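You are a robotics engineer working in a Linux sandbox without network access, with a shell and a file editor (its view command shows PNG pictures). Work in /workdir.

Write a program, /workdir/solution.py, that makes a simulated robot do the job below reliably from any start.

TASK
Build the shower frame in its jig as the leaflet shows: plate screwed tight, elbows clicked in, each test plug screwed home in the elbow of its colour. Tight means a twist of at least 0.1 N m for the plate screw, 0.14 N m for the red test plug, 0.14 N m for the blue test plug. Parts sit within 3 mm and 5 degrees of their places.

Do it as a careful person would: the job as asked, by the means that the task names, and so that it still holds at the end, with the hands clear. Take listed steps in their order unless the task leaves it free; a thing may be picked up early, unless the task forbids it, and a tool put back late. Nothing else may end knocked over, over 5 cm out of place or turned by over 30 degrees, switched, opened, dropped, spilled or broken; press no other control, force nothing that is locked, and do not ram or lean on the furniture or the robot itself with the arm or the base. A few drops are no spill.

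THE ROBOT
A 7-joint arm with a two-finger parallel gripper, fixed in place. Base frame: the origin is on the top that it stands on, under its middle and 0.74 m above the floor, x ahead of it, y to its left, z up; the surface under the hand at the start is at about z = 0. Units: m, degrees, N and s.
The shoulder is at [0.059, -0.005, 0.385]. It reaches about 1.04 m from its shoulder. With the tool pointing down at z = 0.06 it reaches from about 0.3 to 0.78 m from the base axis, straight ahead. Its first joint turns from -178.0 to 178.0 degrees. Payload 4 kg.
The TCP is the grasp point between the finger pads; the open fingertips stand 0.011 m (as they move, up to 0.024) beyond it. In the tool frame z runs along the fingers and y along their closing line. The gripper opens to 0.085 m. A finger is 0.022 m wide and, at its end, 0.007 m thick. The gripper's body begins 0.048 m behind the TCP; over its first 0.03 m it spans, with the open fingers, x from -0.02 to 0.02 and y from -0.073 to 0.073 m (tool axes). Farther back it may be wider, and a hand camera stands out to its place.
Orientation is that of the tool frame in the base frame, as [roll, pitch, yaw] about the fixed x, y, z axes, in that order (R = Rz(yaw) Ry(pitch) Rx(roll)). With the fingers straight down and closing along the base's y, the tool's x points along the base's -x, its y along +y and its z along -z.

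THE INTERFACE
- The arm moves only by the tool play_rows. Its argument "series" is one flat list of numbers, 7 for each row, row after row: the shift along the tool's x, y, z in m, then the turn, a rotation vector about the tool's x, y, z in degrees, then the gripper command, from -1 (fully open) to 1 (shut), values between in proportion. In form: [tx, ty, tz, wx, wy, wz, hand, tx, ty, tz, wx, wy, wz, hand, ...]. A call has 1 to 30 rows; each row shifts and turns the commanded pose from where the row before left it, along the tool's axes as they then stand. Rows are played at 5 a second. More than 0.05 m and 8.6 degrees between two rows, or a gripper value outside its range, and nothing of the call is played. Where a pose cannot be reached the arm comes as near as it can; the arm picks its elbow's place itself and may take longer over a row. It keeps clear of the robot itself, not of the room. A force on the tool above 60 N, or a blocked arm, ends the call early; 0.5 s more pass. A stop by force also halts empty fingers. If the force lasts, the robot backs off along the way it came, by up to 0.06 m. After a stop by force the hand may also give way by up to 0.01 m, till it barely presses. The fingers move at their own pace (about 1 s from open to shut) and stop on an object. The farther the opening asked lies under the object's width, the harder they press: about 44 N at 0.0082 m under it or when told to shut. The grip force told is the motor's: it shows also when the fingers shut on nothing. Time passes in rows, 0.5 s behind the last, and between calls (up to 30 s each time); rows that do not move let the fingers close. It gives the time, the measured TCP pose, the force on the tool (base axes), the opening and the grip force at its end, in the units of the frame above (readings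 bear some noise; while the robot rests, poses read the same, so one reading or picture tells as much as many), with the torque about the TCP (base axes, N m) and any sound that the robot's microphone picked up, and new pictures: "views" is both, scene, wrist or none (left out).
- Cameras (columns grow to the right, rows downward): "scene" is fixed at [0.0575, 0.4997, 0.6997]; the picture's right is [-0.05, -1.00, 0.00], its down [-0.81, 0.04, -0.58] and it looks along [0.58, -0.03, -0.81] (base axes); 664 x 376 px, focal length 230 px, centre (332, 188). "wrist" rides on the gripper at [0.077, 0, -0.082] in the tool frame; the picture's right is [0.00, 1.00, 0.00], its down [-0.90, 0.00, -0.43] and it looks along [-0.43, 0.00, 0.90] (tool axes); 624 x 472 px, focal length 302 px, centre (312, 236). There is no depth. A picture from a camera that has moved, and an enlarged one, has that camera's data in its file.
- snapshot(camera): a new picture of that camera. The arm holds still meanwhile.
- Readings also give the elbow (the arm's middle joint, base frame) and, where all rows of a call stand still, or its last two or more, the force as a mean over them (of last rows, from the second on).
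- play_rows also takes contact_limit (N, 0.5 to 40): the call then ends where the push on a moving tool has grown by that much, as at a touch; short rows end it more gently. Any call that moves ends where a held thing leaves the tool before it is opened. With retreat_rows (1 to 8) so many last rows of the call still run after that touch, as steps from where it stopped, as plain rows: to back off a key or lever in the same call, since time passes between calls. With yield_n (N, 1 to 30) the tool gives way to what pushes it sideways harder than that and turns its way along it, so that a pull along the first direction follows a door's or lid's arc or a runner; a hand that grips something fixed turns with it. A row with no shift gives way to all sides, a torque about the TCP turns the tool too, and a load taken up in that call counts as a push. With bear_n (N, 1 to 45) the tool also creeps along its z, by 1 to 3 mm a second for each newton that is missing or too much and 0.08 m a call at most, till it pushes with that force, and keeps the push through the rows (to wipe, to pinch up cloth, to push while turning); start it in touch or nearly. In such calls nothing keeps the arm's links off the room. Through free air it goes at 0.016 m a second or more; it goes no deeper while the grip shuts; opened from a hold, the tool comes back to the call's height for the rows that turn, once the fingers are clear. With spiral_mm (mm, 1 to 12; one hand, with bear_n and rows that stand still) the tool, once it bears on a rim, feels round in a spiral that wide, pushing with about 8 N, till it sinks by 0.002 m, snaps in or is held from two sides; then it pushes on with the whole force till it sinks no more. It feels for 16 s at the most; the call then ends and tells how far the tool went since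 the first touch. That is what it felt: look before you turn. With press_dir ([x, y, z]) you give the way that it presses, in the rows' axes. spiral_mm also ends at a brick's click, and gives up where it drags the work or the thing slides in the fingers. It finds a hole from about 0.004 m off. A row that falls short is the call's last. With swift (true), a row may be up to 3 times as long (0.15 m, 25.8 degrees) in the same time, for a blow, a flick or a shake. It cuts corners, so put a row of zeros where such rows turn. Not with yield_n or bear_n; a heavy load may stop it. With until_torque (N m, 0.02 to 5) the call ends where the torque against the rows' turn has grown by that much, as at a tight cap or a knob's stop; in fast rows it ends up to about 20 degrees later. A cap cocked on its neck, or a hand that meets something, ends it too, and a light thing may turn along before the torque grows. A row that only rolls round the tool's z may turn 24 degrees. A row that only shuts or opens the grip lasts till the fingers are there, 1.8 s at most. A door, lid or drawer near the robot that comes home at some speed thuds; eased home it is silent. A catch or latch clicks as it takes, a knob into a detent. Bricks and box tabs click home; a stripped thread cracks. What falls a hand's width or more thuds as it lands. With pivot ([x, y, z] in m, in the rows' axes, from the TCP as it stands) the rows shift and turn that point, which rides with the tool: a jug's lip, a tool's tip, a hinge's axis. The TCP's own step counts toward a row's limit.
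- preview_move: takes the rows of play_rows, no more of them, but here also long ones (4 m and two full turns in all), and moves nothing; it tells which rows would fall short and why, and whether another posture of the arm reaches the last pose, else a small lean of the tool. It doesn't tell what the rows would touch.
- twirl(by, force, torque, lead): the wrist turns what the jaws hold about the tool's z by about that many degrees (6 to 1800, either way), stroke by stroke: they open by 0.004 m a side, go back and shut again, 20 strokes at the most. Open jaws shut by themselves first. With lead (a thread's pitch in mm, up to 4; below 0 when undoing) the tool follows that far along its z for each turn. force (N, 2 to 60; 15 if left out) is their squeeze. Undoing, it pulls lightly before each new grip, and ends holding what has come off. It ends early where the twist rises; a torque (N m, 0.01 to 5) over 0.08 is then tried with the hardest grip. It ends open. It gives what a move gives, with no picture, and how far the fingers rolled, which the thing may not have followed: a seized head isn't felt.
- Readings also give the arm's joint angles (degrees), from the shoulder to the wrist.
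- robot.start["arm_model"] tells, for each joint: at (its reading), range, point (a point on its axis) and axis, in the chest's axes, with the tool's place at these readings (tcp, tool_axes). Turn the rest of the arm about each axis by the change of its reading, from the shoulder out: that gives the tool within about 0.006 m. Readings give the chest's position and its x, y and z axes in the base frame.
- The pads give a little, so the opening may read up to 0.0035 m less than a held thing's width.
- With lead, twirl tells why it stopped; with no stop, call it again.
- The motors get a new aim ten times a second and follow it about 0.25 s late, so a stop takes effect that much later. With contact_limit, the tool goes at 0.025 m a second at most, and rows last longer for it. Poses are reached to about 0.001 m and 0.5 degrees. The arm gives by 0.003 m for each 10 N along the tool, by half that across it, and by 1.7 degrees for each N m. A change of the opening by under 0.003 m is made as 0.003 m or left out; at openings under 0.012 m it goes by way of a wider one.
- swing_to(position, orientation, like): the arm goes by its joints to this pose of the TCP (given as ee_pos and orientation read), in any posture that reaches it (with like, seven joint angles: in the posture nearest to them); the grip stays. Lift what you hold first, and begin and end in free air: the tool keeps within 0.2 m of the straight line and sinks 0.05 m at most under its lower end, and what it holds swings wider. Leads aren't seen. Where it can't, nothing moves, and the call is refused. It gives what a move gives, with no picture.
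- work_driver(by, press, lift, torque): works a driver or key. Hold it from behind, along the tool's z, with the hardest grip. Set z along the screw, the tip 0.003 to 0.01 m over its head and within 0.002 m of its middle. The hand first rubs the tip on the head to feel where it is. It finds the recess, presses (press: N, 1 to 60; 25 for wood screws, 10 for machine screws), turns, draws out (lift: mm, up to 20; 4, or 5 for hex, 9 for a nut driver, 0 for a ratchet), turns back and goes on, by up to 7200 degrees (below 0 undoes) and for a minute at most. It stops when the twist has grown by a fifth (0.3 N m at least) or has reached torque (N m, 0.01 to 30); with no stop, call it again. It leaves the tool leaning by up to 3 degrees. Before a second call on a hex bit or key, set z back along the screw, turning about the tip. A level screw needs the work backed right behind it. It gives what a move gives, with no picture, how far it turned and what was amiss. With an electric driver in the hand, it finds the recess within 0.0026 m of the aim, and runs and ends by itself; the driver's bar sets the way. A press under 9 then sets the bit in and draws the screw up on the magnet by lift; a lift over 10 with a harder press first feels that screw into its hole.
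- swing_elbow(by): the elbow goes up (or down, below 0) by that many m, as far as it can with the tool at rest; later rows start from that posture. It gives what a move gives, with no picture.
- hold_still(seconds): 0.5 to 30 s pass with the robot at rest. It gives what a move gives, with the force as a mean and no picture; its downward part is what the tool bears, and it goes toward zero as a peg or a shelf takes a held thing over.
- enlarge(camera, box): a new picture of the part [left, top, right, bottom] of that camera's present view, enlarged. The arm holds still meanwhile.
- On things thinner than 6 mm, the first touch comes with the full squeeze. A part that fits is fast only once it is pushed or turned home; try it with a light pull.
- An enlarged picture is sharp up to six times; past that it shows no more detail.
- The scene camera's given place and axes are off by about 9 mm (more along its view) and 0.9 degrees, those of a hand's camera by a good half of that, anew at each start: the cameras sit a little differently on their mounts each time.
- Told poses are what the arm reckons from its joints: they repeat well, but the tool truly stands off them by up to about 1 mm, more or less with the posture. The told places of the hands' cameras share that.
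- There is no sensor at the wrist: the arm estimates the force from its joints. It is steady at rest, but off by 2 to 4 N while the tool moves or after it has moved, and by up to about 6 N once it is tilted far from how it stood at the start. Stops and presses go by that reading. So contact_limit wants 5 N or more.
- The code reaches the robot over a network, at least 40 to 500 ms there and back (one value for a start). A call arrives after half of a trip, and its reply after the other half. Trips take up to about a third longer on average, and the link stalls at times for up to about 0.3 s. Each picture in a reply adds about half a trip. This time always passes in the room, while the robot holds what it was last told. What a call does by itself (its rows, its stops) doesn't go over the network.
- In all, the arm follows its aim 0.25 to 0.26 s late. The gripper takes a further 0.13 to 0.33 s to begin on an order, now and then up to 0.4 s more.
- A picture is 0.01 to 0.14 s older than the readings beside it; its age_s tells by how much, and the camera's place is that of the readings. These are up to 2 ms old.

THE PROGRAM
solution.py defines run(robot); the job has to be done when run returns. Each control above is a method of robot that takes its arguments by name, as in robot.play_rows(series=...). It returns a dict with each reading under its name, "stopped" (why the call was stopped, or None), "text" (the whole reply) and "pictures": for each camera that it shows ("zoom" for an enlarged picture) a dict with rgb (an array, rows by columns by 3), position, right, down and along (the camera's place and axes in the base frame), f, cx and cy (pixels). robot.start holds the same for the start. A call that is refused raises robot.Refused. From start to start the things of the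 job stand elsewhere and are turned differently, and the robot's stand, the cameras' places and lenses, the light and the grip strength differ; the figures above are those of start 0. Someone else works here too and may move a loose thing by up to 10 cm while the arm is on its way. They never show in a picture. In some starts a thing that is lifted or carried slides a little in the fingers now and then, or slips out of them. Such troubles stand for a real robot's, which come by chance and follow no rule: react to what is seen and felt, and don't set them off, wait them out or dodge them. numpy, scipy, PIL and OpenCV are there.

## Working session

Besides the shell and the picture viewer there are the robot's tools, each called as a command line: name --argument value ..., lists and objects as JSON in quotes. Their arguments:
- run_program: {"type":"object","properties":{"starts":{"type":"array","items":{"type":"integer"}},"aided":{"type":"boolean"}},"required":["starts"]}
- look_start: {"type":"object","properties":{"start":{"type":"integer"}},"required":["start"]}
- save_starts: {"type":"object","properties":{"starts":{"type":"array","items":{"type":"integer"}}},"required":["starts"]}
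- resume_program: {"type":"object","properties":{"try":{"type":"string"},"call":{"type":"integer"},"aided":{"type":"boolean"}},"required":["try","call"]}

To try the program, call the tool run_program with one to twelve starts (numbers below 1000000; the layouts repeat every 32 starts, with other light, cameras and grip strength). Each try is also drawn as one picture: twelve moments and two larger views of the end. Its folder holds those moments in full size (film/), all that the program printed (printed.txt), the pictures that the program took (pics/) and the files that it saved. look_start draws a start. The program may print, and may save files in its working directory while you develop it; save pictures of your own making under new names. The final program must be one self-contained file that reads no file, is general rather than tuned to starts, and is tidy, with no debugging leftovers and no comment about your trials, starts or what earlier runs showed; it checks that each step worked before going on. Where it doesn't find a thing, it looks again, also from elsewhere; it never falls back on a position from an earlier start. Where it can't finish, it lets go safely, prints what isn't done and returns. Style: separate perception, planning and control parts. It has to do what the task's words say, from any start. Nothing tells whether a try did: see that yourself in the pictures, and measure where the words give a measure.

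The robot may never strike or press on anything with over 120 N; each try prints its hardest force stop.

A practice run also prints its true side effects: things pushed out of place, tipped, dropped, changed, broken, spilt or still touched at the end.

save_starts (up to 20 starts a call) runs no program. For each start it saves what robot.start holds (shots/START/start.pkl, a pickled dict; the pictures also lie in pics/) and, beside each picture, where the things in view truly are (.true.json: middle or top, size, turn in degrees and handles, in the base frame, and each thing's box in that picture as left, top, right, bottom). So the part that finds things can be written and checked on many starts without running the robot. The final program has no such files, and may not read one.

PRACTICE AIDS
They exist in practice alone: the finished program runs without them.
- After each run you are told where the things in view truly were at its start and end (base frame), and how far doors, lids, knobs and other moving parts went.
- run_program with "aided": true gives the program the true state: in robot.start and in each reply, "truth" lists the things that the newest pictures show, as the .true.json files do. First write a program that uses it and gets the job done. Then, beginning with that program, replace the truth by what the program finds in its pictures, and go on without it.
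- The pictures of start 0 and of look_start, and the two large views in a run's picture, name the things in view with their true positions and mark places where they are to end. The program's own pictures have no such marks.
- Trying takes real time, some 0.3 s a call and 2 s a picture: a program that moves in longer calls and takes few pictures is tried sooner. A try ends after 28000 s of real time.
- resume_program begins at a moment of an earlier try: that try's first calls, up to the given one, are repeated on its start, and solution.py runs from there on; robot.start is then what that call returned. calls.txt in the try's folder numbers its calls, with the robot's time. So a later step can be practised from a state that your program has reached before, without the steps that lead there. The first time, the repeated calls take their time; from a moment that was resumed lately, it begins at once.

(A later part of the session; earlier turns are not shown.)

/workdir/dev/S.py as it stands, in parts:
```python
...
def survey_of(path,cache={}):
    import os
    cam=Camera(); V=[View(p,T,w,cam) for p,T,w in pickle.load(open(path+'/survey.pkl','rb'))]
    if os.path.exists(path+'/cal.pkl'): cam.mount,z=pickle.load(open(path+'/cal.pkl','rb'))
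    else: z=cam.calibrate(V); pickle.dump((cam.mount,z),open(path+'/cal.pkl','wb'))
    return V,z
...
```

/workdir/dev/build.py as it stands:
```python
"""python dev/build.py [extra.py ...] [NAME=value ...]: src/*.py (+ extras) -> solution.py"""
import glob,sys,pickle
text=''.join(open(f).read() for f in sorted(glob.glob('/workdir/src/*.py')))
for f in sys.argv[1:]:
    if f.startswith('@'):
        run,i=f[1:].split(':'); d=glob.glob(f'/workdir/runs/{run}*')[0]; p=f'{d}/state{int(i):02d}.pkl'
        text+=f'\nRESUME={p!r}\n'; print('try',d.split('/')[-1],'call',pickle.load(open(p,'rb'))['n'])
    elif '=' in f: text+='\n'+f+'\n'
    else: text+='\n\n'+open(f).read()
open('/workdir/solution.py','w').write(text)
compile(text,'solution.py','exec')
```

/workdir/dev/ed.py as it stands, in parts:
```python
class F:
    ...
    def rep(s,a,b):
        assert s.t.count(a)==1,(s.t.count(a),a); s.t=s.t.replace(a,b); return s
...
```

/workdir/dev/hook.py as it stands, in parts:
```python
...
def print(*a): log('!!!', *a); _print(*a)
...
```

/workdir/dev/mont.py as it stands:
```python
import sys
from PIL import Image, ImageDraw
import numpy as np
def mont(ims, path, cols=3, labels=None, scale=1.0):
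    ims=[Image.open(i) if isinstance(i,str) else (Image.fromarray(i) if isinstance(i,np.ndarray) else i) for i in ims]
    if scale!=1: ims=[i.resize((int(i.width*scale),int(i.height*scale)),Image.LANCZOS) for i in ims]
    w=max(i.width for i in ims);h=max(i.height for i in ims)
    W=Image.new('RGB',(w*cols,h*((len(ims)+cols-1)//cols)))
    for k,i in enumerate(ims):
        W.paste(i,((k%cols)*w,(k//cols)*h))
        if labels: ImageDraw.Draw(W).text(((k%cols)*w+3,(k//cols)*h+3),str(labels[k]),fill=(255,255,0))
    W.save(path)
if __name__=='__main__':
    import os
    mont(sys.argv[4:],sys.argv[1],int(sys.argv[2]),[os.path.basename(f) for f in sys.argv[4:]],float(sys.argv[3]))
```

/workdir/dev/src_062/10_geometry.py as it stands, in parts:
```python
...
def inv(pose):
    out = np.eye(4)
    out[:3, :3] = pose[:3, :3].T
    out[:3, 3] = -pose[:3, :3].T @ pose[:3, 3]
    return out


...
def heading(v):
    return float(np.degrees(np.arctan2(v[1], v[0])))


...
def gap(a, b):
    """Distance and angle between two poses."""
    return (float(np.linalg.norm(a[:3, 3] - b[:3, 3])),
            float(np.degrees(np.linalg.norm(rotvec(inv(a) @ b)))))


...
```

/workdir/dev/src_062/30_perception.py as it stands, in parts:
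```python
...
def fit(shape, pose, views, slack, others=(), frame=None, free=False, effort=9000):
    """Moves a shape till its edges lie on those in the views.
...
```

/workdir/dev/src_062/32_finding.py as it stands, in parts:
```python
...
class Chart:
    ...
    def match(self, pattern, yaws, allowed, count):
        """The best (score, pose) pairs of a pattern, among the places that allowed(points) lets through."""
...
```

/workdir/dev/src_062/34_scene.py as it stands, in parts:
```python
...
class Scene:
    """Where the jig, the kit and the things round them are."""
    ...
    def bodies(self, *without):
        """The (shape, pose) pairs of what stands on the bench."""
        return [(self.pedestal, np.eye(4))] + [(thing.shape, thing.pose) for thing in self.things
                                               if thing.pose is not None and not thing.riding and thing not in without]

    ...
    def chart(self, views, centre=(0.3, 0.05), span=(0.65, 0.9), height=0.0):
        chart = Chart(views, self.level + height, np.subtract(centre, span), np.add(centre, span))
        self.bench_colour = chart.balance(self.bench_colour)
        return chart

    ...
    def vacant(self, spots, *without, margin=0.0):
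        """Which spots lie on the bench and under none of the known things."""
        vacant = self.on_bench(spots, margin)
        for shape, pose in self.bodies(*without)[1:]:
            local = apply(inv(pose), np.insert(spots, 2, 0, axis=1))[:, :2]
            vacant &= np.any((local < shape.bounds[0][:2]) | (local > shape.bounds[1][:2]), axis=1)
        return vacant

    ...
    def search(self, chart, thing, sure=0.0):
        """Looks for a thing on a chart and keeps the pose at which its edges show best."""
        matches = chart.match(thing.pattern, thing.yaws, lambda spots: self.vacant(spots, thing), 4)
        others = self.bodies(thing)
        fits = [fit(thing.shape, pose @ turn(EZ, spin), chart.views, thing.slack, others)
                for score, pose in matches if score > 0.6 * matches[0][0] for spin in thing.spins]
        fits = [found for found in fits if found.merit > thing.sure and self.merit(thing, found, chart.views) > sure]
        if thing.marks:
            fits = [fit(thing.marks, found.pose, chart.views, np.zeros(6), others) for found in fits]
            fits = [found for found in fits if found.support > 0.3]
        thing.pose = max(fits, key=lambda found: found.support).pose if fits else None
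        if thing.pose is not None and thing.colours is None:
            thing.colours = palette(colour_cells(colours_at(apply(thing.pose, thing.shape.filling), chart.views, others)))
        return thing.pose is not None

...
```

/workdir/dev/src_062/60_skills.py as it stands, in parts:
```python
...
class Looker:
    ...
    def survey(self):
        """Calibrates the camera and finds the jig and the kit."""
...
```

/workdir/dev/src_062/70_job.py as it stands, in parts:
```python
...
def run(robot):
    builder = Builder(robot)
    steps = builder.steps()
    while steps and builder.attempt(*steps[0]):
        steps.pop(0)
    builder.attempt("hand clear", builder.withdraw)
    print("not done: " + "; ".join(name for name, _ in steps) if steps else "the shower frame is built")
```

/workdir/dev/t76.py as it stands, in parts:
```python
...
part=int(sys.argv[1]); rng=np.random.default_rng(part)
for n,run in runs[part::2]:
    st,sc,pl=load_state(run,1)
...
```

View /tmp/a.png

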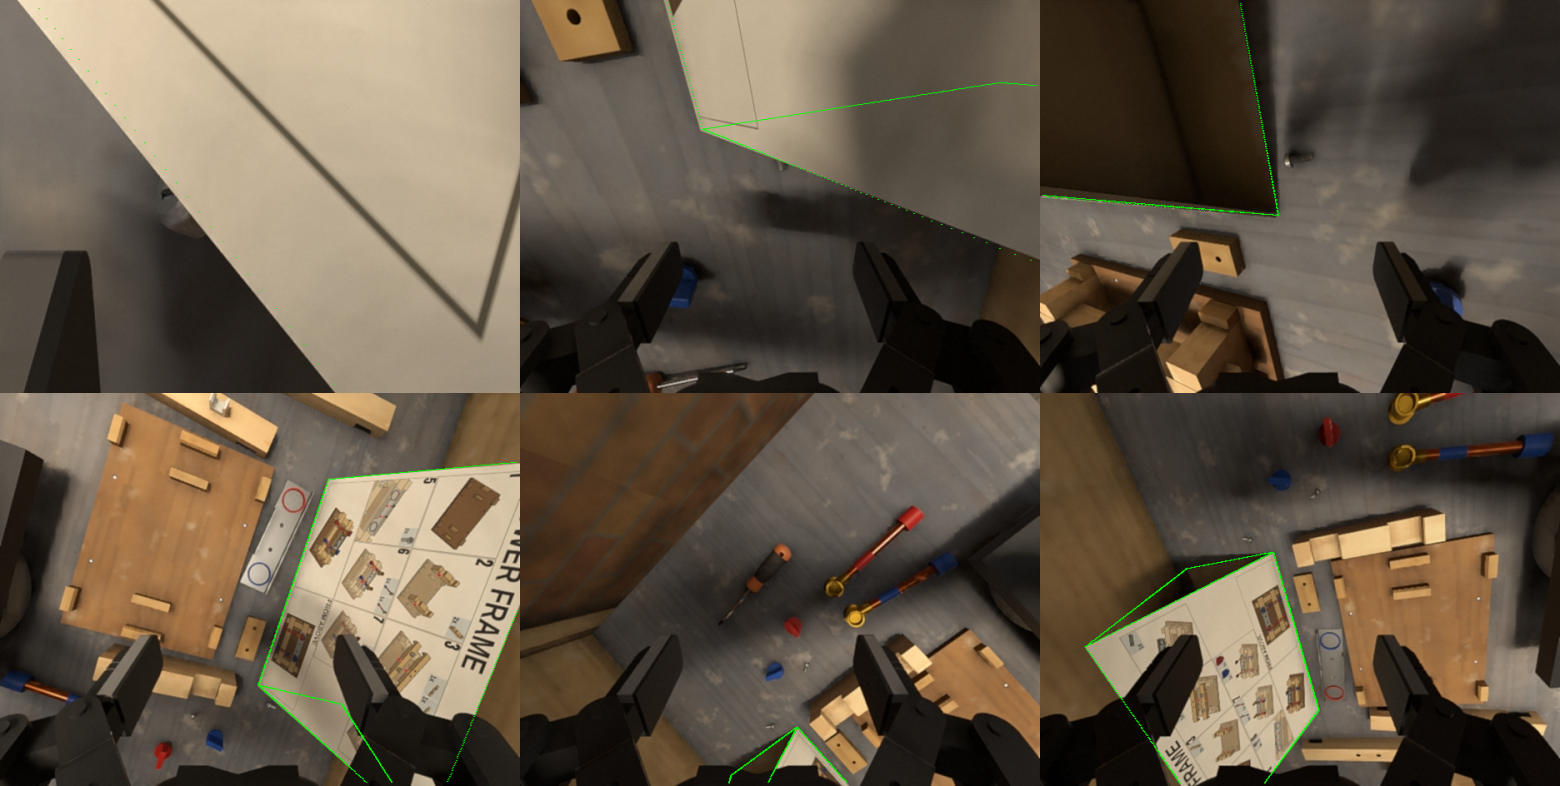

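```bash
cd /workdir/dev && cat t18.py | head -90; (OMP_NUM_THREADS=1 timeout 560 python t76.py 0 > /tmp/p0.txt 2>&1 & OMP_NUM_THREADS=1 timeout 560 python t76.py 1 > /tmp/p1.txt 2>&1; wait); cat /tmp/p0.txt /tmp/p1.txt
```

```text
from fake import *
rng=np.random.default_rng(0)
def random_spot(sc,thing,rest,gap_=0.012):
    while True:
        p=flat(*(sc.jig.pose[:2,3]+rng.uniform((-0.05,-0.5),(0.36,0.5))),sc.level,rng.uniform(0,360))@rest
        if 0.3<np.hypot(*p[:2,3])<0.7 and all(distance_between(thing.shape,p,*b,0.05)>gap_ for b in sc.bodies(thing)): return p
if __name__=='__main__':
  for run in sys.argv[1:]:
    st,sc,pl=load_state(run,1); print(run)
    T=truth(int(run.split('start')[1])); scr=[t for t in T if t['name']=='plate screw']
    for s,t in zip(sc.screws,scr): s.pose=lying_screw(*t['centre'][:2],sc.level,t['yaw'])
    for s in sc.screws:
        if s.pose is None: s.pose=random_spot(sc,s,lying_screw(0,0,0,0))
    if any(t.pose is None for t in sc.things): print([t.name for t in sc.things if t.pose is None]); continue
    play(Fake(sc,pl,st),say=run=='033_start100')
0 2  cpu42
2 2  cpu51
4 1  cpu70
6 2  cpu56
8 2  cpu64
10 0  cpu44
12 1  cpu48
14 2  cpu57
16 1  cpu105
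1 2  cpu43
3 1  cpu42
5 1  cpu45
7 1  cpu35
9 2  cpu50
11 0  cpu42
13 2  cpu41
15 2  cpu39
17 0  cpu53
19 2  cpu49
21 0  cpu46
```

```bash
cd /workdir/dev && sed 's/for n,run in runs\[part::2\]:/for n,run in [r for r in runs if r[0] in (18,20,22,23,24,25,26,27,28,29,30,31)][part::2]:/' t76.py > t81.py && (OMP_NUM_THREADS=1 timeout 570 python t81.py 0 > /tmp/p0.txt 2>&1 & OMP_NUM_THREADS=1 timeout 570 python t81.py 1 > /tmp/p1.txt 2>&1; wait); cat /tmp/p0.txt /tmp/p1.txt
```

```text
18 2  cpu40
22 2  cpu63
24 2  cpu52
26 2  cpu57
28 2  cpu38
30 0  cpu38
20 2  cpu69
23 0  cpu48
25 1  cpu54
27 2  cpu58
29 2  cpu100
31 1  cpu41
```

```bash
cd /workdir && ls runs/*/survey.pkl | wc -l && cat > dev/t82.py <<'E'
# surveys replayed: leaflet and stand against the truth
import sys; sys.path.insert(0,'/workdir/dev')
from S import *
from multiprocessing import Pool
def one(run):
    V,z=survey_of('/workdir/runs/'+run)
    n=int(run.split('start')[1])
    sc=Scene(); sc.level=z; ch=sc.chart(V)
    for t in sc.things:
        if t.pattern: sc.search(ch,t)
    J=inv(sc.jig.pose)
    f=fit(sc.leaflet.shape,sc.leaflet.pose,V,np.zeros(6),sc.bodies(sc.leaflet)) if sc.leaflet.pose is not None else None
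    rel=lambda t: None if t.pose is None else ((J@t.pose)[:2,3]*1e3).round().astype(int).tolist()
    return f"{run} L{n%32} leaf {rel(sc.leaflet)} y{f and heading((J@f.pose)[:3,0]):.1f} s{f and f.support:.2f} stand {rel(sc.stand)} missing {[t.name for t in sc.things if t.pattern and t.pose is None]}"
runs=[d.split('/')[-2] for d in sorted(glob.glob('/workdir/runs/*/survey.pkl'))][::-1]
seen={}; 
for r in runs: seen.setdefault(int(r.split('start')[1])%32,r)
todo=['067_start288','067_start320']+[seen[k] for k in sorted(seen)]
with Pool(2) as p:
    for r in p.imap(one,todo): print(r,flush=True)
E
OMP_NUM_THREADS=1 timeout 570 python dev/t82.py
```

```text
140
067_start288 L0 leaf [231, -6] y-0.1 s0.85 stand [-13, 476] missing []
067_start320 L0 leaf [232, -5] y-0.1 s0.90 stand [-80, 485] missing []
067_start352 L0 leaf [232, -6] y-0.0 s0.80 stand [185, -125] missing []
054_start161 L1 leaf [243, -1] y-0.1 s0.88 stand [185, -125] missing []
067_start354 L2 leaf [243, 0] y0.1 s0.89 stand [184, -124] missing []
059_start227 L3 leaf [237, 89] y0.0 s0.90 stand [185, -125] missing []
059_start228 L4 leaf [244, 0] y-0.1 s0.60 stand [185, -125] missing []
059_start229 L5 leaf [231, 78] y-1.0 s0.88 stand [185, -125] missing []
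059_start230 L6 leaf [240, 42] y1.3 s0.79 stand [185, -125] missing []
059_start231 L7 leaf [245, -1] y-0.1 s0.80 stand [-31, 517] missing []
059_start232 L8 leaf [243, 0] y-0.1 s0.92 stand [185, -125] missing []
059_start233 L9 leaf [230, 9] y1.5 s0.90 stand [185, -125] missing []
059_start234 L10 leaf [225, 32] y-1.2 s0.78 stand [184, -125] missing []
059_start235 L11 leaf [246, 58] y0.3 s0.83 stand [185, -125] missing []
054_start172 L12 leaf [244, 0] y-0.1 s0.91 stand [185, -125] missing []
049_start173 L13 leaf [243, -1] y0.0 s0.87 stand [185, -125] missing []
049_start174 L14 leaf [234, -62] y0.1 s0.90 stand [185, -125] missing []
049_start175 L15 leaf [234, 16] y-2.1 s0.92 stand [185, -125] missing []
049_start176 L16 leaf [234, -42] y0.2 s0.83 stand [185, -125] missing []
051_start177 L17 leaf [243, 0] y-0.0 s0.82 stand [185, -125] missing []
063_start242 L18 leaf [242, 0] y-0.0 s0.87 stand [185, -125] missing []
054_start179 L19 leaf [243, 0] y-0.0 s0.90 stand [185, -125] missing []
053_start180 L20 leaf [234, 45] y2.8 s0.88 stand [185, -125] missing []
056_start181 L21 leaf [243, -6] y0.2 s0.79 stand [185, -125] missing []
067_start342 L22 leaf [243, 0] y-0.0 s0.92 stand [185, -125] missing []
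061_start215 L23 leaf [242, 0] y0.1 s0.86 stand [184, -125] missing []
059_start216 L24 leaf [244, 31] y-0.2 s0.88 stand [185, -125] missing []
036_start121 L25 leaf [243, 0] y-0.1 s0.88 stand [185, -125] missing []
067_start282 L26 leaf [243, 0] y-0.0 s0.81 stand [185, -125] missing []
036_start123 L27 leaf [240, -5] y-0.3 s0.86 stand [185, -125] missing []
036_start124 L28 leaf [243, 0] y-0.0 s0.94 stand [184, -125] missing []
055_start189 L29 leaf [243, 0] y-0.1 s0.94 stand [185, -125] missing []
048_start158 L30 leaf [238, 8] y-0.2 s0.83 stand [185, -125] missing []
048_start159 L31 leaf [243, 0] y-0.1 s0.86 stand [185, -125] missing []
```

```bash
cd /workdir && sed -n 1,37p src/22_patterns.py; grep -n "def stand_shape" -A8 src/20_parts.py; cat > /tmp/o.py <<'E'
import sys; sys.path.insert(0,'/workdir/dev')
from S import *
for run in ('067_start288','067_start320','059_start231','067_start352'):
    V,z=survey_of('/workdir/runs/'+run)
    sc=Scene(); sc.level=z; ch=sc.chart(V)
    for t in sc.things:
        if t is sc.stand: break
        sc.search(ch,t)
    J=inv(sc.jig.pose); t=sc.stand; others=sc.bodies(t)
    print(run)
    for score,pose in ch.match(t.pattern,t.yaws,lambda s: sc.vacant(s,t),8):
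        f=fit(t.shape,pose,V,t.slack,others)
        print('  ',round(score,2),((J@pose)[:2,3]*1e3).round(),round(heading((J@pose)[:3,0])),'->',((J@f.pose)[:2,3]*1e3).round(),f'{f.support:.2f} n{f.count} m{f.merit:.2f}')
E
python /tmp/o.py; grep -n "def merit" -B8 -A4 src/30_perception.py
```

```text
# A pattern is a list of (colour, height, weight, points): where a colour shows from above, or must not.

def patch(colour, z, weight, x, y, count=(5, 3)):
    """A grid of points in a rectangle, the middle one first."""
    points = np.array(list(itertools.product(np.linspace(*x, count[0]), np.linspace(*y, count[1]))))
    return colour, z * MM, weight, np.vstack([points.mean(0), points]) * MM


def halo(colour, z, weight, x, radius):
    angles = np.arange(16) * np.pi / 8
    return colour, z * MM, weight, np.c_[x + radius * np.cos(angles), radius * np.sin(angles)] * MM


def wood_pattern(x, y, z):
    pattern = [patch("wood", z, 1, (4 - x, x - 4), (4 - y, y - 4), (9, 5))]
    for s in SIDES:
        pattern += [patch("wood", z, -0.2, (-x, x), (s * (y + 5), s * (y + 9)), (7, 2)),
                    patch("wood", z, -0.2, (s * (x + 5), s * (x + 12)), (6 - y, y - 6), (2, 4))]
    return pattern


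def plate_pattern():
    return [halo("blue", 6, 1, 75, 20.4), halo("red", 6, 1, -75, 20.4), halo("blue", 6, -1, 75, 10),
            halo("red", 6, -1, -75, 10), halo("blue", 6, -0.5, 75, 29), halo("red", 6, -0.5, -75, 29)]


def elbow_pattern(colour):
    return [patch(colour, 18, 0.35, (153, 177), (-9, 9)), patch(colour, 18, 0.35, (53, 82), (-4, 4)),
            patch("brass", 18, 0.4, (-11, 11), (-11, 11)), patch(colour, 18, -0.2, (185, 192), (-8, 8), (2, 3))]


def plug_pattern(colour):
    return [patch(colour, 18, 1, (-10, 10), (-10, 10), (4, 4)), halo(colour, 18, -1.5, 0, 27)]


21:def stand_shape():
22-    """The block with two holes, in which a screw can be stood upright."""
23-    shape = Shape(2).box((-40, 40), (-18, 18), (0, 15))
24-    return shape.circle((-22, 0, 15), 3.5, spacing=0.7).circle((22, 0, 15), 3.5, spacing=0.7)
25-
26-
27-def stud_shape():
28-    housing = [(24.5, 63), (23, 61.4), (23, 47), (-23, 47), (-23, 61.4), (-24.5, 63)]
29-    outline = [(-110, 0), (110, 0), (110, 63), *[(at + x, z) for at in (60, -60) for x, z in housing], (-110, 63)]
067_start288
   0.97 [ 185. -127.] 86 -> [ 184. -125.] 0.73 n1453 m0.73
   0.7 [-13. 476.] -18 -> [-13. 476.] 0.75 n108 m0.47
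   0.63 [ 50. 449.] -18 -> [ 47. 441.] 0.66 n69 m0.27
   0.58 [-73. 491.] -18 -> [-90. 488.] 0.43 n115 m0.29
   0.54 [ 17. 464.] -18 -> [ 14. 454.] 0.89 n20 m0.10
   0.52 [-43. 482.] -18 -> [-43. 472.] 0.90 n37 m0.20
   0.47 [185. -97.] 86 -> [ 184. -104.] 0.37 n1473 m0.37
   0.44 [-103.  500.] -18 -> [-93. 491.] 0.41 n133 m0.32
067_start320
   0.94 [ 185. -124.] 86 -> [ 185. -125.] 0.76 n1453 m0.76
   0.71 [-10. 476.] -18 -> [-13. 477.] 0.76 n103 m0.46
   0.65 [ 50. 452.] -18 -> [ 45. 443.] 0.92 n45 m0.24
   0.59 [-76. 494.] -18 -> [-80. 485.] 0.90 n74 m0.39
   0.54 [-40. 482.] -18 -> [-42. 472.] 0.92 n33 m0.18
   0.54 [ 20. 464.] -18 -> [ 19. 452.] 0.91 n18 m0.10
   0.46 [ 186. -154.] -90 -> [ 185. -146.] 0.42 n1383 m0.42
   0.43 [-106.  503.] -18 -> [-108.  499.] 0.25 n206 m0.25
059_start231
   0.97 [ 185. -125.] 86 -> [ 186. -125.] 0.72 n1470 m0.72
   0.65 [105. 487.] -18 -> [102. 484.] 0.71 n72 m0.30
   0.64 [ 51. 508.] -18 -> [ 54. 505.] 0.51 n41 m0.12
   0.64 [-33. 520.] -26 -> [-31. 517.] 0.86 n75 m0.38
   0.58 [ 15. 511.] 22 -> [ 10. 510.] 0.37 n38 m0.08
   0.44 [ 185. -155.] 86 -> [ 186. -146.] 0.37 n1491 m0.37
   0.44 [135. 484.] 6 -> [124. 479.] 0.23 n171 m0.23
   0.43 [-60. 538.] -42 -> [-59. 538.] 0.14 n255 m0.14
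067_start352
   0.99 [ 185. -127.] 86 -> [ 185. -125.] 0.72 n1454 m0.72
   0.71 [-10. 476.] -18 -> [  2. 473.] 0.71 n94 m0.39
   0.61 [ 50. 452.] -18 -> [ 47. 443.] 0.90 n37 m0.20
   0.58 [-76. 494.] -18 -> [-80. 486.] 0.88 n105 m0.54
   0.54 [-40. 482.] -18 -> [-52. 477.] 0.83 n49 m0.24
   0.53 [ 20. 467.] -18 -> [ 21. 467.] 0.55 n87 m0.28
   0.47 [185. -97.] 86 -> [ 185. -104.] 0.36 n1459 m0.36
   0.42 [-106.  503.] -18 -> [-107.  499.] 0.20 n212 m0.20
160-        for best, second in cv2.BFMatcher().knnMatch(found[i][1], found[j][1], k=2):
161-            if best.distance < 0.72 * second.distance:
162-                pairs.append((i, j, *found[i][0][best.queryIdx], *found[j][0][best.trainIdx]))
163-    return np.array(pairs).reshape(-1, 8)
164-
165-
166-class Fit(collections.namedtuple("Fit", "pose support count")):
167-    @property
168:    def merit(self):
169-        """The support, made less if only a few edge points were in sight."""
170-        return self.support * min(1, self.count / 170)
171-
172-
```

```bash
cd /workdir/dev && cat > _e.py <<'E'
from ed import F
with F('src/34_scene.py') as f:
    f.rep('''        thing.pose = max(fits, key=lambda found: found.support).pose if fits else None
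''','''        thing.pose = max(fits, key=lambda found: found.support if thing.marks else found.merit).pose if fits else None
''')
E
python _e.py && cd .. && cat > dev/t83.py <<'E'
import sys; sys.path.insert(0,'/workdir/dev')
from S import *
from multiprocessing import Pool
ns={}; exec(''.join(open(f).read() for f in sorted(glob.glob('/workdir/dev/src_062/*.py'))),ns)
def one(run):
    V,z=survey_of('/workdir/runs/'+run)
    out=[]
    for cls in (ns['Scene'],Scene):
        sc=cls(); sc.level=z; ch=sc.chart(V)
        for t in sc.things:
            if t.pattern: sc.search(ch,t)
        out.append({t.name:t.pose for t in sc.things if t.pattern})
    d=[]
    for n in out[0]:
        a,b=out[0][n],out[1][n]
        if (a is None)!=(b is None): d.append((n,a is not None,b is not None))
        elif a is not None and (gap(a,b)[0]>0.003 or gap(a,b)[1]>3): d.append((n,(a[:2,3]*1e3).round().tolist(),(b[:2,3]*1e3).round().tolist(),round(gap(a,b)[1])))
    return f"{run} {d}"
runs=[d.split('/')[-2] for d in sorted(glob.glob('/workdir/runs/*/survey.pkl'))][::-1]
seen={}; 
for r in runs: seen.setdefault(int(r.split('start')[1])%32,r)
todo=['067_start288','067_start320']+[seen[k] for k in sorted(seen)]
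with Pool(2) as p:
    for r in p.imap(one,todo): print(r,flush=True)
E
OMP_NUM_THREADS=1 timeout 570 python dev/t83.py | grep -v '\[\]$'
```

```text
067_start288 [('screw stand', [282.0, 641.0], [480.0, 39.0], 108)]
067_start320 [('screw stand', [216.0, 650.0], [480.0, 40.0], 109)]
067_start352 [('leaflet', [527.0, 162.0], [527.0, 159.0], 0)]
059_start231 [('leaflet', [540.0, 169.0], [540.0, 165.0], 0), ('screw stand', [265.0, 683.0], [481.0, 41.0], 115)]
```

```bash
cd /workdir && cp -r src dev/src_068 && python dev/build.py dev/hook.py dev/watch.py && wc -l solution.py && cat dev/watch.py
```

```text
2872 solution.py
_getattr = Spy.__getattr__; SEEN = {}
def _watch(s, name):
    f = _getattr(s, name)
    def g(**k):
        r = f(**k)
        for t in r.get('truth') or []:
            if t['name'] == 'leaflet':
                now = (tuple(t['centre']), t['yaw'])
                if SEEN.get('v', now) != now: log('  LEAFLET MOVED', SEEN['v'], now, 'since call', SEEN['n'])
                SEEN.update(v=now, n=s.n)
        stops = [l for l in r.get('text', '').splitlines() if l.startswith('stops so far')]
        if stops and stops != SEEN.get('stops'):
            SEEN['stops'] = stops
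            log('  FORCESTOP', stops, [fr.name + ':' + str(fr.lineno) for fr in traceback.extract_stack()[-9:-1]])
        return r
    return g
Spy.__getattr__ = _watch
```

run_program --starts '[288,282,246,256,258,384,400,413,388,404,406,408]' --aided true

```text
start 288: the program ran to its end; ended at 2228 s after 1067 calls; force stops 0; side effects: none; picture: runs/068_start288/film.png
truly, at the start (base frame, m): housed stud middle [0.274, 0.603, 0.032], turned -19.0 degrees; housed stud middle [0.362, -0.053, 0.032], turned -180.0 degrees; drilled noggin middle [0.423, 0.498, 0.016], turned 1.0 degrees; clip noggin middle [0.234, 0.396, 0.029], turned 174.0 degrees; mixer plate middle [0.467, 0.235, 0.01], turned -97.0 degrees; plate screw middle [0.569, -0.085, 0.004], turned -20.0 degrees; red elbow tail middle [0.206, -0.218, 0.02], turned -88.0 degrees; red test plug middle [0.39, -0.211, 0.019], turned -92.0 degrees; plate screw middle [0.429, -0.133, 0.004], turned -22.0 degrees; blue elbow tail middle [0.214, -0.143, 0.02], turned -99.0 degrees; blue test plug middle [0.475, -0.167, 0.019], turned -16.0 degrees; leaflet middle [0.623, 0.16, 0.133], turned -90.0 degrees; orange screwdriver middle [0.403, -0.315, 0.015], turned 5.0 degrees
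truly, at the end (base frame, m): housed stud middle [0.296, 0.301, 0.047], turned 0.0 degrees; housed stud middle [0.296, 0.031, 0.047], turned -180.0 degrees; drilled noggin middle [0.356, 0.166, 0.062], turned 90.0 degrees; clip noggin middle [0.236, 0.166, 0.075], turned -90.0 degrees; mixer plate middle [0.356, 0.165, 0.088], turned -90.0 degrees; plate screw middle [0.356, 0.141, 0.075], turned 149.0 degrees; red elbow tail middle [0.275, 0.241, 0.101], turned -90.0 degrees; red test plug middle [0.356, 0.24, 0.129], turned -29.0 degrees; plate screw middle [0.356, 0.191, 0.075], turned 45.0 degrees; blue elbow tail middle [0.275, 0.09, 0.101], turned -90.0 degrees; blue test plug middle [0.356, 0.09, 0.129], turned -60.0 degrees; leaflet middle [0.623, 0.16, 0.133], turned -90.0 degrees
mixer plate on the drilled noggin: the mixer plate has left the fingers
mixer plate on the drilled noggin: the mixer plate has left the fingers
second plate screw in its insert: the fingers closed to 0 mm on the second plate screw
BUILT

start 282: the program ran to its end; ended at 2349 s after 1074 calls; force stops 0; side effects: none; picture: runs/068_start282/film.png
truly, at the start (base frame, m): housed stud middle [0.239, 0.38, 0.032], turned 9.0 degrees; housed stud middle [0.198, -0.271, 0.032], turned -10.0 degrees; drilled noggin middle [0.405, 0.283, 0.016], turned -2.0 degrees; clip noggin middle [0.289, 0.19, 0.029], turned 3.0 degrees; mixer plate middle [0.46, 0.033, 0.01], turned -84.0 degrees; plate screw middle [0.587, -0.288, 0.004], turned -13.0 degrees; red elbow tail middle [0.232, -0.417, 0.02], turned -99.0 degrees; red test plug middle [0.423, -0.296, 0.019], turned -16.0 degrees; plate screw middle [0.515, -0.187, 0.004], turned 3.0 degrees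; blue elbow tail middle [0.286, -0.345, 0.02], turned -91.0 degrees; blue test plug middle [0.444, -0.39, 0.019], turned 80.0 degrees; leaflet middle [0.634, -0.035, 0.133], turned -90.0 degrees
truly, at the end (base frame, m): housed stud middle [0.296, 0.1, 0.047], turned 0.0 degrees; housed stud middle [0.295, -0.17, 0.047], turned 0.0 degrees; drilled noggin middle [0.356, -0.035, 0.062], turned -90.0 degrees; clip noggin middle [0.236, -0.035, 0.075], turned -90.0 degrees; mixer plate middle [0.356, -0.035, 0.087], turned -90.0 degrees; plate screw middle [0.356, -0.06, 0.075], turned -93.0 degrees; red elbow tail middle [0.276, 0.04, 0.101], turned -90.0 degrees; red test plug middle [0.357, 0.04, 0.129], turned -60.0 degrees; plate screw middle [0.356, -0.01, 0.075], turned -27.0 degrees; blue elbow tail middle [0.275, -0.11, 0.101], turned -90.0 degrees; blue test plug middle [0.356, -0.11, 0.129], turned 90.0 degrees; leaflet middle [0.634, -0.035, 0.133], turned -90.0 degrees
first plate screw in its insert: the first plate screw has left the fingers
first plate screw in its insert: the first plate screw has left the fingers
second plate screw in its insert: the second plate screw has left the fingers
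BUILT

start 246: the program ran to its end; ended at 1786 s after 913 calls; force stops 0; side effects: none; picture: runs/068_start246/film.png
truly, at the start (base frame, m): housed stud middle [0.255, 0.508, 0.032], turned -1.0 degrees; housed stud middle [0.26, -0.167, 0.032], turned 7.0 degrees; drilled noggin middle [0.409, 0.371, 0.016], turned 9.0 degrees; clip noggin middle [0.247, 0.281, 0.029], turned 0.0 degrees; mixer plate middle [0.493, 0.132, 0.01], turned -89.0 degrees; plate screw middle [0.449, 0.001, 0.004], turned -53.0 degrees; red elbow tail middle [0.458, -0.362, 0.02], turned -180.0 degrees; red test plug middle [0.633, -0.233, 0.019], turned 53.0 degrees; plate screw middle [0.54, -0.198, 0.004], turned 17.0 degrees; blue elbow tail middle [0.281, -0.272, 0.02], turned -69.0 degrees; blue test plug middle [0.421, -0.198, 0.019], turned -16.0 degrees; leaflet middle [0.634, 0.065, 0.133], turned -90.0 degrees
truly, at the end (base frame, m): housed stud middle [0.296, 0.201, 0.047], turned 0.0 degrees; housed stud middle [0.295, -0.069, 0.047], turned 0.0 degrees; drilled noggin middle [0.356, 0.066, 0.062], turned 90.0 degrees; clip noggin middle [0.236, 0.066, 0.075], turned 90.0 degrees; mixer plate middle [0.356, 0.066, 0.088], turned -90.0 degrees; plate screw middle [0.355, 0.041, 0.075], turned -96.0 degrees; red elbow tail middle [0.275, 0.14, 0.101], turned -90.0 degrees; red test plug middle [0.356, 0.141, 0.129], turned 120.0 degrees; plate screw middle [0.356, 0.091, 0.075], turned -91.0 degrees; blue elbow tail middle [0.275, -0.009, 0.101], turned -90.0 degrees; blue test plug middle [0.356, -0.009, 0.129], turned -90.0 degrees; leaflet middle [0.634, 0.065, 0.133], turned -90.0 degrees
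BUILT

start 256: the program ran to its end; ended at 2145 s after 1033 calls; force stops 0; side effects: none; picture: runs/068_start256/film.png
truly, at the start (base frame, m): housed stud middle [0.274, 0.603, 0.032], turned -19.0 degrees; housed stud middle [0.362, -0.053, 0.032], turned -180.0 degrees; drilled noggin middle [0.423, 0.498, 0.016], turned 1.0 degrees; clip noggin middle [0.234, 0.396, 0.029], turned 174.0 degrees; mixer plate middle [0.467, 0.235, 0.01], turned -97.0 degrees; plate screw middle [0.569, -0.085, 0.004], turned -20.0 degrees; red elbow tail middle [0.206, -0.218, 0.02], turned -88.0 degrees; red test plug middle [0.39, -0.211, 0.019], turned -92.0 degrees; plate screw middle [0.429, -0.133, 0.004], turned -22.0 degrees; blue elbow tail middle [0.214, -0.143, 0.02], turned -99.0 degrees; blue test plug middle [0.475, -0.167, 0.019], turned -16.0 degrees; orange screwdriver middle [0.403, -0.315, 0.015], turned 5.0 degrees; leaflet middle [0.623, 0.16, 0.133], turned -90.0 degrees
truly, at the end (base frame, m): housed stud middle [0.296, 0.301, 0.047], turned 0.0 degrees; housed stud middle [0.295, 0.031, 0.047], turned 180.0 degrees; drilled noggin middle [0.356, 0.166, 0.062], turned 90.0 degrees; clip noggin middle [0.235, 0.166, 0.075], turned -90.0 degrees; mixer plate middle [0.355, 0.166, 0.088], turned -91.0 degrees; plate screw middle [0.355, 0.141, 0.075], turned 14.0 degrees; red elbow tail middle [0.275, 0.241, 0.101], turned -90.0 degrees; red test plug middle [0.356, 0.241, 0.129], turned -30.0 degrees; plate screw middle [0.356, 0.191, 0.075], turned 51.0 degrees; blue elbow tail middle [0.273, 0.091, 0.101], turned -90.0 degrees; blue test plug middle [0.354, 0.091, 0.129], turned 0.0 degrees; leaflet middle [0.623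, 0.16, 0.133], turned -90.0 degrees
clip noggin on the studs: the clip noggin has left the fingers
second plate screw in its insert: found no way to take the second plate screw
blue elbow clicked in: the blue elbow has left the fingers
BUILT

start 258: the program ran to its end; ended at 1828 s after 937 calls; force stops 0; side effects: none; picture: runs/068_start258/film.png
truly, at the start (base frame, m): housed stud middle [0.078, 0.391, 0.032], turned -147.0 degrees; housed stud middle [0.47, -0.155, 0.032], turned 39.0 degrees; drilled noggin middle [0.224, 0.379, 0.016], turned 40.0 degrees; clip noggin middle [0.239, 0.267, 0.029], turned -133.0 degrees; mixer plate middle [0.454, 0.213, 0.01], turned -52.0 degrees; red elbow tail middle [0.582, -0.28, 0.02], turned -48.0 degrees; red test plug middle [0.732, -0.085, 0.019], turned -139.0 degrees; plate screw middle [0.654, -0.07, 0.004], turned 126.0 degrees; blue elbow tail middle [0.555, -0.196, 0.02], turned -57.0 degrees; blue test plug middle [0.816, -0.068, 0.019], turned 157.0 degrees; leaflet middle [0.615, 0.282, 0.133], turned -45.0 degrees
truly, at the end (base frame, m): housed stud middle [0.28, 0.139, 0.047], turned -135.0 degrees; housed stud middle [0.47, -0.052, 0.047], turned 45.0 degrees; drilled noggin middle [0.418, 0.086, 0.062], turned -45.0 degrees; clip noggin middle [0.333, 0.001, 0.075], turned 135.0 degrees; mixer plate middle [0.418, 0.086, 0.088], turned -46.0 degrees; plate screw middle [0.435, 0.068, 0.075], turned -43.0 degrees; red elbow tail middle [0.308, 0.082, 0.101], turned -45.0 degrees; red test plug middle [0.365, 0.139, 0.129], turned 180.0 degrees; plate screw middle [0.4, 0.104, 0.075], turned -73.0 degrees; blue elbow tail middle [0.413, -0.025, 0.101],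 turned -45.0 degrees; blue test plug middle [0.47, 0.032, 0.129], turned 147.0 degrees; leaflet middle [0.615, 0.282, 0.133], turned -45.0 degrees
BUILT

start 384: the program ran to its end; ended at 1961 s after 929 calls; force stops 0; side effects: none; picture: runs/068_start384/film.png
truly, at the start (base frame, m): housed stud middle [0.274, 0.603, 0.032], turned -19.0 degrees; housed stud middle [0.362, -0.053, 0.032], turned -180.0 degrees; drilled noggin middle [0.423, 0.498, 0.016], turned 1.0 degrees; clip noggin middle [0.234, 0.396, 0.029], turned 174.0 degrees; mixer plate middle [0.467, 0.235, 0.01], turned -97.0 degrees; plate screw middle [0.569, -0.085, 0.004], turned -20.0 degrees; red elbow tail middle [0.206, -0.218, 0.02], turned -88.0 degrees; red test plug middle [0.39, -0.211, 0.019], turned -92.0 degrees; plate screw middle [0.429, -0.133, 0.004], turned -22.0 degrees; blue elbow tail middle [0.214, -0.143, 0.02], turned -99.0 degrees; blue test plug middle [0.475, -0.167, 0.019], turned -16.0 degrees; leaflet middle [0.623, 0.16, 0.133], turned -90.0 degrees
truly, at the end (base frame, m): housed stud middle [0.296, 0.3, 0.047], turned 0.0 degrees; housed stud middle [0.296, 0.03, 0.047], turned -180.0 degrees; drilled noggin middle [0.356, 0.165, 0.062], turned 90.0 degrees; clip noggin middle [0.236, 0.165, 0.075], turned -90.0 degrees; mixer plate middle [0.356, 0.164, 0.088], turned -90.0 degrees; plate screw middle [0.356, 0.14, 0.075], turned 100.0 degrees; red elbow tail middle [0.275, 0.24, 0.101], turned -91.0 degrees; red test plug middle [0.356, 0.239, 0.129], turned -29.0 degrees; plate screw middle [0.356, 0.19, 0.075], turned 46.0 degrees; blue elbow tail middle [0.276, 0.089, 0.101], turned -90.0 degrees; blue test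 plug middle [0.357, 0.089, 0.129], turned -60.0 degrees; leaflet middle [0.623, 0.16, 0.133], turned -90.0 degrees
second plate screw in its insert: found no way to take the second plate screw
BUILT

start 400: the program ran to its end; ended at 2134 s after 926 calls; force stops 0; side effects: none; picture: runs/068_start400/film.png
truly, at the start (base frame, m): housed stud middle [0.283, 0.704, 0.032], turned -172.0 degrees; housed stud middle [0.266, -0.036, 0.032], turned 4.0 degrees; drilled noggin middle [0.377, 0.557, 0.016], turned -173.0 degrees; clip noggin middle [0.261, 0.448, 0.029], turned -174.0 degrees; mixer plate middle [0.475, 0.284, 0.01], turned -95.0 degrees; plate screw middle [0.463, 0.151, 0.004], turned 17.0 degrees; red elbow tail middle [0.326, -0.164, 0.02], turned 92.0 degrees; red test plug middle [0.44, -0.091, 0.019], turned 158.0 degrees; plate screw middle [0.455, -0.18, 0.004], turned 150.0 degrees; blue elbow tail middle [0.241, -0.104, 0.02], turned -92.0 degrees; blue test plug middle [0.45, -0.231, 0.019], turned -166.0 degrees; leaflet middle [0.626, 0.173, 0.133], turned -90.0 degrees
truly, at the end (base frame, m): housed stud middle [0.295, 0.351, 0.047], turned -180.0 degrees; housed stud middle [0.295, 0.081, 0.047], turned 0.0 degrees; drilled noggin middle [0.355, 0.216, 0.062], turned -90.0 degrees; clip noggin middle [0.235, 0.215, 0.075], turned -90.0 degrees; mixer plate middle [0.355, 0.216, 0.087], turned -90.0 degrees; plate screw middle [0.355, 0.191, 0.075], turned 58.0 degrees; red elbow tail middle [0.274, 0.291, 0.101], turned -90.0 degrees; red test plug middle [0.355, 0.291, 0.129], turned 150.0 degrees; plate screw middle [0.355, 0.241, 0.075], turned 98.0 degrees; blue elbow tail middle [0.273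, 0.14, 0.101], turned -90.0 degrees; blue test plug middle [0.354, 0.141, 0.129], turned -180.0 degrees; leaflet middle [0.626, 0.173, 0.133], turned -90.0 degrees
BUILT

start 413: the program ran to its end; ended at 1897 s after 891 calls; force stops 0; side effects: none; picture: runs/068_start413/film.png
truly, at the start (base frame, m): housed stud middle [0.382, 0.621, 0.032], turned -53.0 degrees; housed stud middle [0.346, -0.118, 0.032], turned 8.0 degrees; drilled noggin middle [0.255, 0.437, 0.016], turned 11.0 degrees; clip noggin middle [0.351, 0.333, 0.029], turned -3.0 degrees; mixer plate middle [0.468, 0.171, 0.01], turned -83.0 degrees; plate screw middle [0.509, 0.006, 0.004], turned 101.0 degrees; red elbow tail middle [0.278, -0.257, 0.02], turned -95.0 degrees; red test plug middle [0.43, -0.197, 0.019], turned -55.0 degrees; plate screw middle [0.484, -0.099, 0.004], turned -74.0 degrees; blue elbow tail middle [0.269, -0.195, 0.02], turned -90.0 degrees; blue test plug middle [0.467, -0.258, 0.019], turned 169.0 degrees; leaflet middle [0.634, 0.115, 0.133], turned -90.0 degrees
truly, at the end (base frame, m): housed stud middle [0.296, 0.251, 0.047], turned -180.0 degrees; housed stud middle [0.295, -0.019, 0.047], turned 0.0 degrees; drilled noggin middle [0.355, 0.116, 0.062], turned 90.0 degrees; clip noggin middle [0.235, 0.115, 0.075], turned -90.0 degrees; mixer plate middle [0.356, 0.116, 0.088], turned -90.0 degrees; plate screw middle [0.355, 0.091, 0.075], turned -21.0 degrees; red elbow tail middle [0.275, 0.19, 0.101], turned -90.0 degrees; red test plug middle [0.356, 0.191, 0.129], turned -30.0 degrees; plate screw middle [0.356, 0.141, 0.075], turned 61.0 degrees; blue elbow tail middle [0.274, 0.04, 0.101], turned -90.0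 degrees; blue test plug middle [0.355, 0.041, 0.129], turned 120.0 degrees; leaflet middle [0.634, 0.115, 0.133], turned -90.0 degrees
BUILT

start 388: the program ran to its end; ended at 1823 s after 974 calls; force stops 0; side effects: none; picture: runs/068_start388/film.png
truly, at the start (base frame, m): housed stud middle [0.399, 0.658, 0.032], turned -158.0 degrees; housed stud middle [0.351, -0.085, 0.032], turned 1.0 degrees; drilled noggin middle [0.326, 0.534, 0.016], turned -7.0 degrees; clip noggin middle [0.272, 0.404, 0.029], turned -9.0 degrees; mixer plate middle [0.466, 0.215, 0.01], turned -88.0 degrees; plate screw middle [0.513, 0.081, 0.004], turned -117.0 degrees; red elbow tail middle [0.237, -0.203, 0.02], turned -91.0 degrees; red test plug middle [0.47, -0.174, 0.019], turned 33.0 degrees; plate screw middle [0.421, -0.169, 0.004], turned -66.0 degrees; blue elbow tail middle [0.269, -0.145, 0.02], turned -90.0 degrees; blue test plug middle [0.554, -0.167, 0.019], turned -8.0 degrees; leaflet middle [0.634, 0.165, 0.133], turned -90.0 degrees
truly, at the end (base frame, m): housed stud middle [0.296, 0.301, 0.047], turned -180.0 degrees; housed stud middle [0.295, 0.031, 0.047], turned 0.0 degrees; drilled noggin middle [0.355, 0.166, 0.062], turned 90.0 degrees; clip noggin middle [0.236, 0.165, 0.075], turned 90.0 degrees; mixer plate middle [0.356, 0.167, 0.088], turned -90.0 degrees; plate screw middle [0.355, 0.141, 0.075], turned 87.0 degrees; red elbow tail middle [0.275, 0.241, 0.101], turned -89.0 degrees; red test plug middle [0.356, 0.242, 0.129], turned -1.0 degrees; plate screw middle [0.356, 0.191, 0.075], turned 54.0 degrees; blue elbow tail middle [0.274, 0.091, 0.101], turned -89.0 degrees; blue test plug middle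 [0.355, 0.092, 0.129], turned -61.0 degrees; leaflet middle [0.634, 0.165, 0.133], turned -90.0 degrees
BUILT

start 404: the program ran to its end; ended at 1970 s after 911 calls; force stops 0; side effects: none; picture: runs/068_start404/film.png
truly, at the start (base frame, m): housed stud middle [0.298, 0.662, 0.032], turned 44.0 degrees; housed stud middle [0.264, -0.074, 0.032], turned -5.0 degrees; drilled noggin middle [0.302, 0.503, 0.016], turned -180.0 degrees; clip noggin middle [0.297, 0.403, 0.029], turned -1.0 degrees; mixer plate middle [0.459, 0.226, 0.01], turned -89.0 degrees; plate screw middle [0.472, -0.077, 0.004], turned 24.0 degrees; red elbow tail middle [0.242, -0.202, 0.02], turned -92.0 degrees; red test plug middle [0.482, -0.157, 0.019], turned 88.0 degrees; plate screw middle [0.55, -0.04, 0.004], turned -144.0 degrees; blue elbow tail middle [0.269, -0.145, 0.02], turned -90.0 degrees; blue test plug middle [0.483, -0.217, 0.019], turned -50.0 degrees
truly, at the end (base frame, m): housed stud middle [0.296, 0.301, 0.047], turned 0.0 degrees; housed stud middle [0.296, 0.031, 0.047], turned 0.0 degrees; drilled noggin middle [0.356, 0.166, 0.062], turned -90.0 degrees; clip noggin middle [0.236, 0.166, 0.075], turned 90.0 degrees; mixer plate middle [0.356, 0.166, 0.088], turned -90.0 degrees; plate screw middle [0.356, 0.191, 0.075], turned -96.0 degrees; red elbow tail middle [0.275, 0.241, 0.101], turned -90.0 degrees; red test plug middle [0.356, 0.241, 0.129], turned 148.0 degrees; plate screw middle [0.356, 0.141, 0.075], turned -105.0 degrees; blue elbow tail middle [0.274, 0.091, 0.101], turned -90.0 degrees; blue test plug middle [0.355, 0.091, 0.129], turned -61.0 degrees; leaflet middle [0.625, 0.214, 0.133], turned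 -87.0 degrees
BUILT

start 406: the program ran to its end; ended at 2082 s after 927 calls; force stops 0; side effects: none; picture: runs/068_start406/film.png
truly, at the start (base frame, m): housed stud middle [0.255, 0.508, 0.032], turned -1.0 degrees; housed stud middle [0.26, -0.167, 0.032], turned 7.0 degrees; drilled noggin middle [0.409, 0.371, 0.016], turned 9.0 degrees; clip noggin middle [0.247, 0.281, 0.029], turned 0.0 degrees; mixer plate middle [0.493, 0.132, 0.01], turned -89.0 degrees; plate screw middle [0.449, 0.001, 0.004], turned -53.0 degrees; red elbow tail middle [0.458, -0.362, 0.02], turned -180.0 degrees; red test plug middle [0.633, -0.233, 0.019], turned 53.0 degrees; plate screw middle [0.54, -0.198, 0.004], turned 17.0 degrees; blue elbow tail middle [0.281, -0.272, 0.02], turned -69.0 degrees; blue test plug middle [0.421, -0.198, 0.019], turned -16.0 degrees; leaflet middle [0.634, 0.065, 0.133], turned -90.0 degrees
truly, at the end (base frame, m): housed stud middle [0.296, 0.2, 0.047], turned 0.0 degrees; housed stud middle [0.295, -0.07, 0.047], turned 0.0 degrees; drilled noggin middle [0.356, 0.066, 0.062], turned 90.0 degrees; clip noggin middle [0.235, 0.065, 0.075], turned 90.0 degrees; mixer plate middle [0.356, 0.066, 0.088], turned -90.0 degrees; plate screw middle [0.355, 0.041, 0.075], turned -94.0 degrees; red elbow tail middle [0.275, 0.14, 0.101], turned -89.0 degrees; red test plug middle [0.356, 0.141, 0.129], turned 120.0 degrees; plate screw middle [0.356, 0.091, 0.075], turned -91.0 degrees; blue elbow tail middle [0.274, -0.01, 0.101], turned -90.0 degrees; blue test plug middle [0.355, -0.009, 0.129], turned 2.0 degrees; leaflet middle [0.634, 0.065, 0.133], turned -90.0 degrees
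BUILT

start 408: the program ran to its end; ended at 2190 s after 940 calls; force stops 0; side effects: none; picture: runs/068_start408/film.png
truly, at the start (base frame, m): housed stud middle [0.117, 0.359, 0.032], turned 94.0 degrees; housed stud middle [0.179, -0.271, 0.032], turned 3.0 degrees; drilled noggin middle [0.345, 0.309, 0.016], turned -7.0 degrees; clip noggin middle [0.269, 0.183, 0.029], turned -4.0 degrees; mixer plate middle [0.463, 0.006, 0.01], turned -86.0 degrees; plate screw middle [0.512, -0.222, 0.004], turned 47.0 degrees; red elbow tail middle [0.239, -0.417, 0.02], turned -93.0 degrees; red test plug middle [0.443, -0.28, 0.019], turned -61.0 degrees; blue elbow tail middle [0.287, -0.332, 0.02], turned -90.0 degrees; blue test plug middle [0.48, -0.346, 0.019], turned 44.0 degrees; orange screwdriver middle [0.42, -0.516, 0.015], turned -3.0 degrees
truly, at the end (base frame, m): housed stud middle [0.296, 0.101, 0.047], turned 0.0 degrees; housed stud middle [0.295, -0.169, 0.047], turned 0.0 degrees; drilled noggin middle [0.355, -0.034, 0.062], turned -90.0 degrees; clip noggin middle [0.236, -0.035, 0.075], turned -90.0 degrees; mixer plate middle [0.356, -0.033, 0.088], turned -90.0 degrees; plate screw middle [0.355, -0.059, 0.075], turned -73.0 degrees; red elbow tail middle [0.275, 0.041, 0.101], turned -90.0 degrees; red test plug middle [0.356, 0.042, 0.129], turned -61.0 degrees; plate screw middle [0.356, -0.009, 0.075], turned -55.0 degrees; blue elbow tail middle [0.275, -0.109, 0.101], turned -90.0 degrees; blue test plug middle [0.355, -0.108, 0.129], turned 0.0 degrees; leaflet middle [0.635, -0.005, 0.133], turned -90.0 degrees
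BUILT
```

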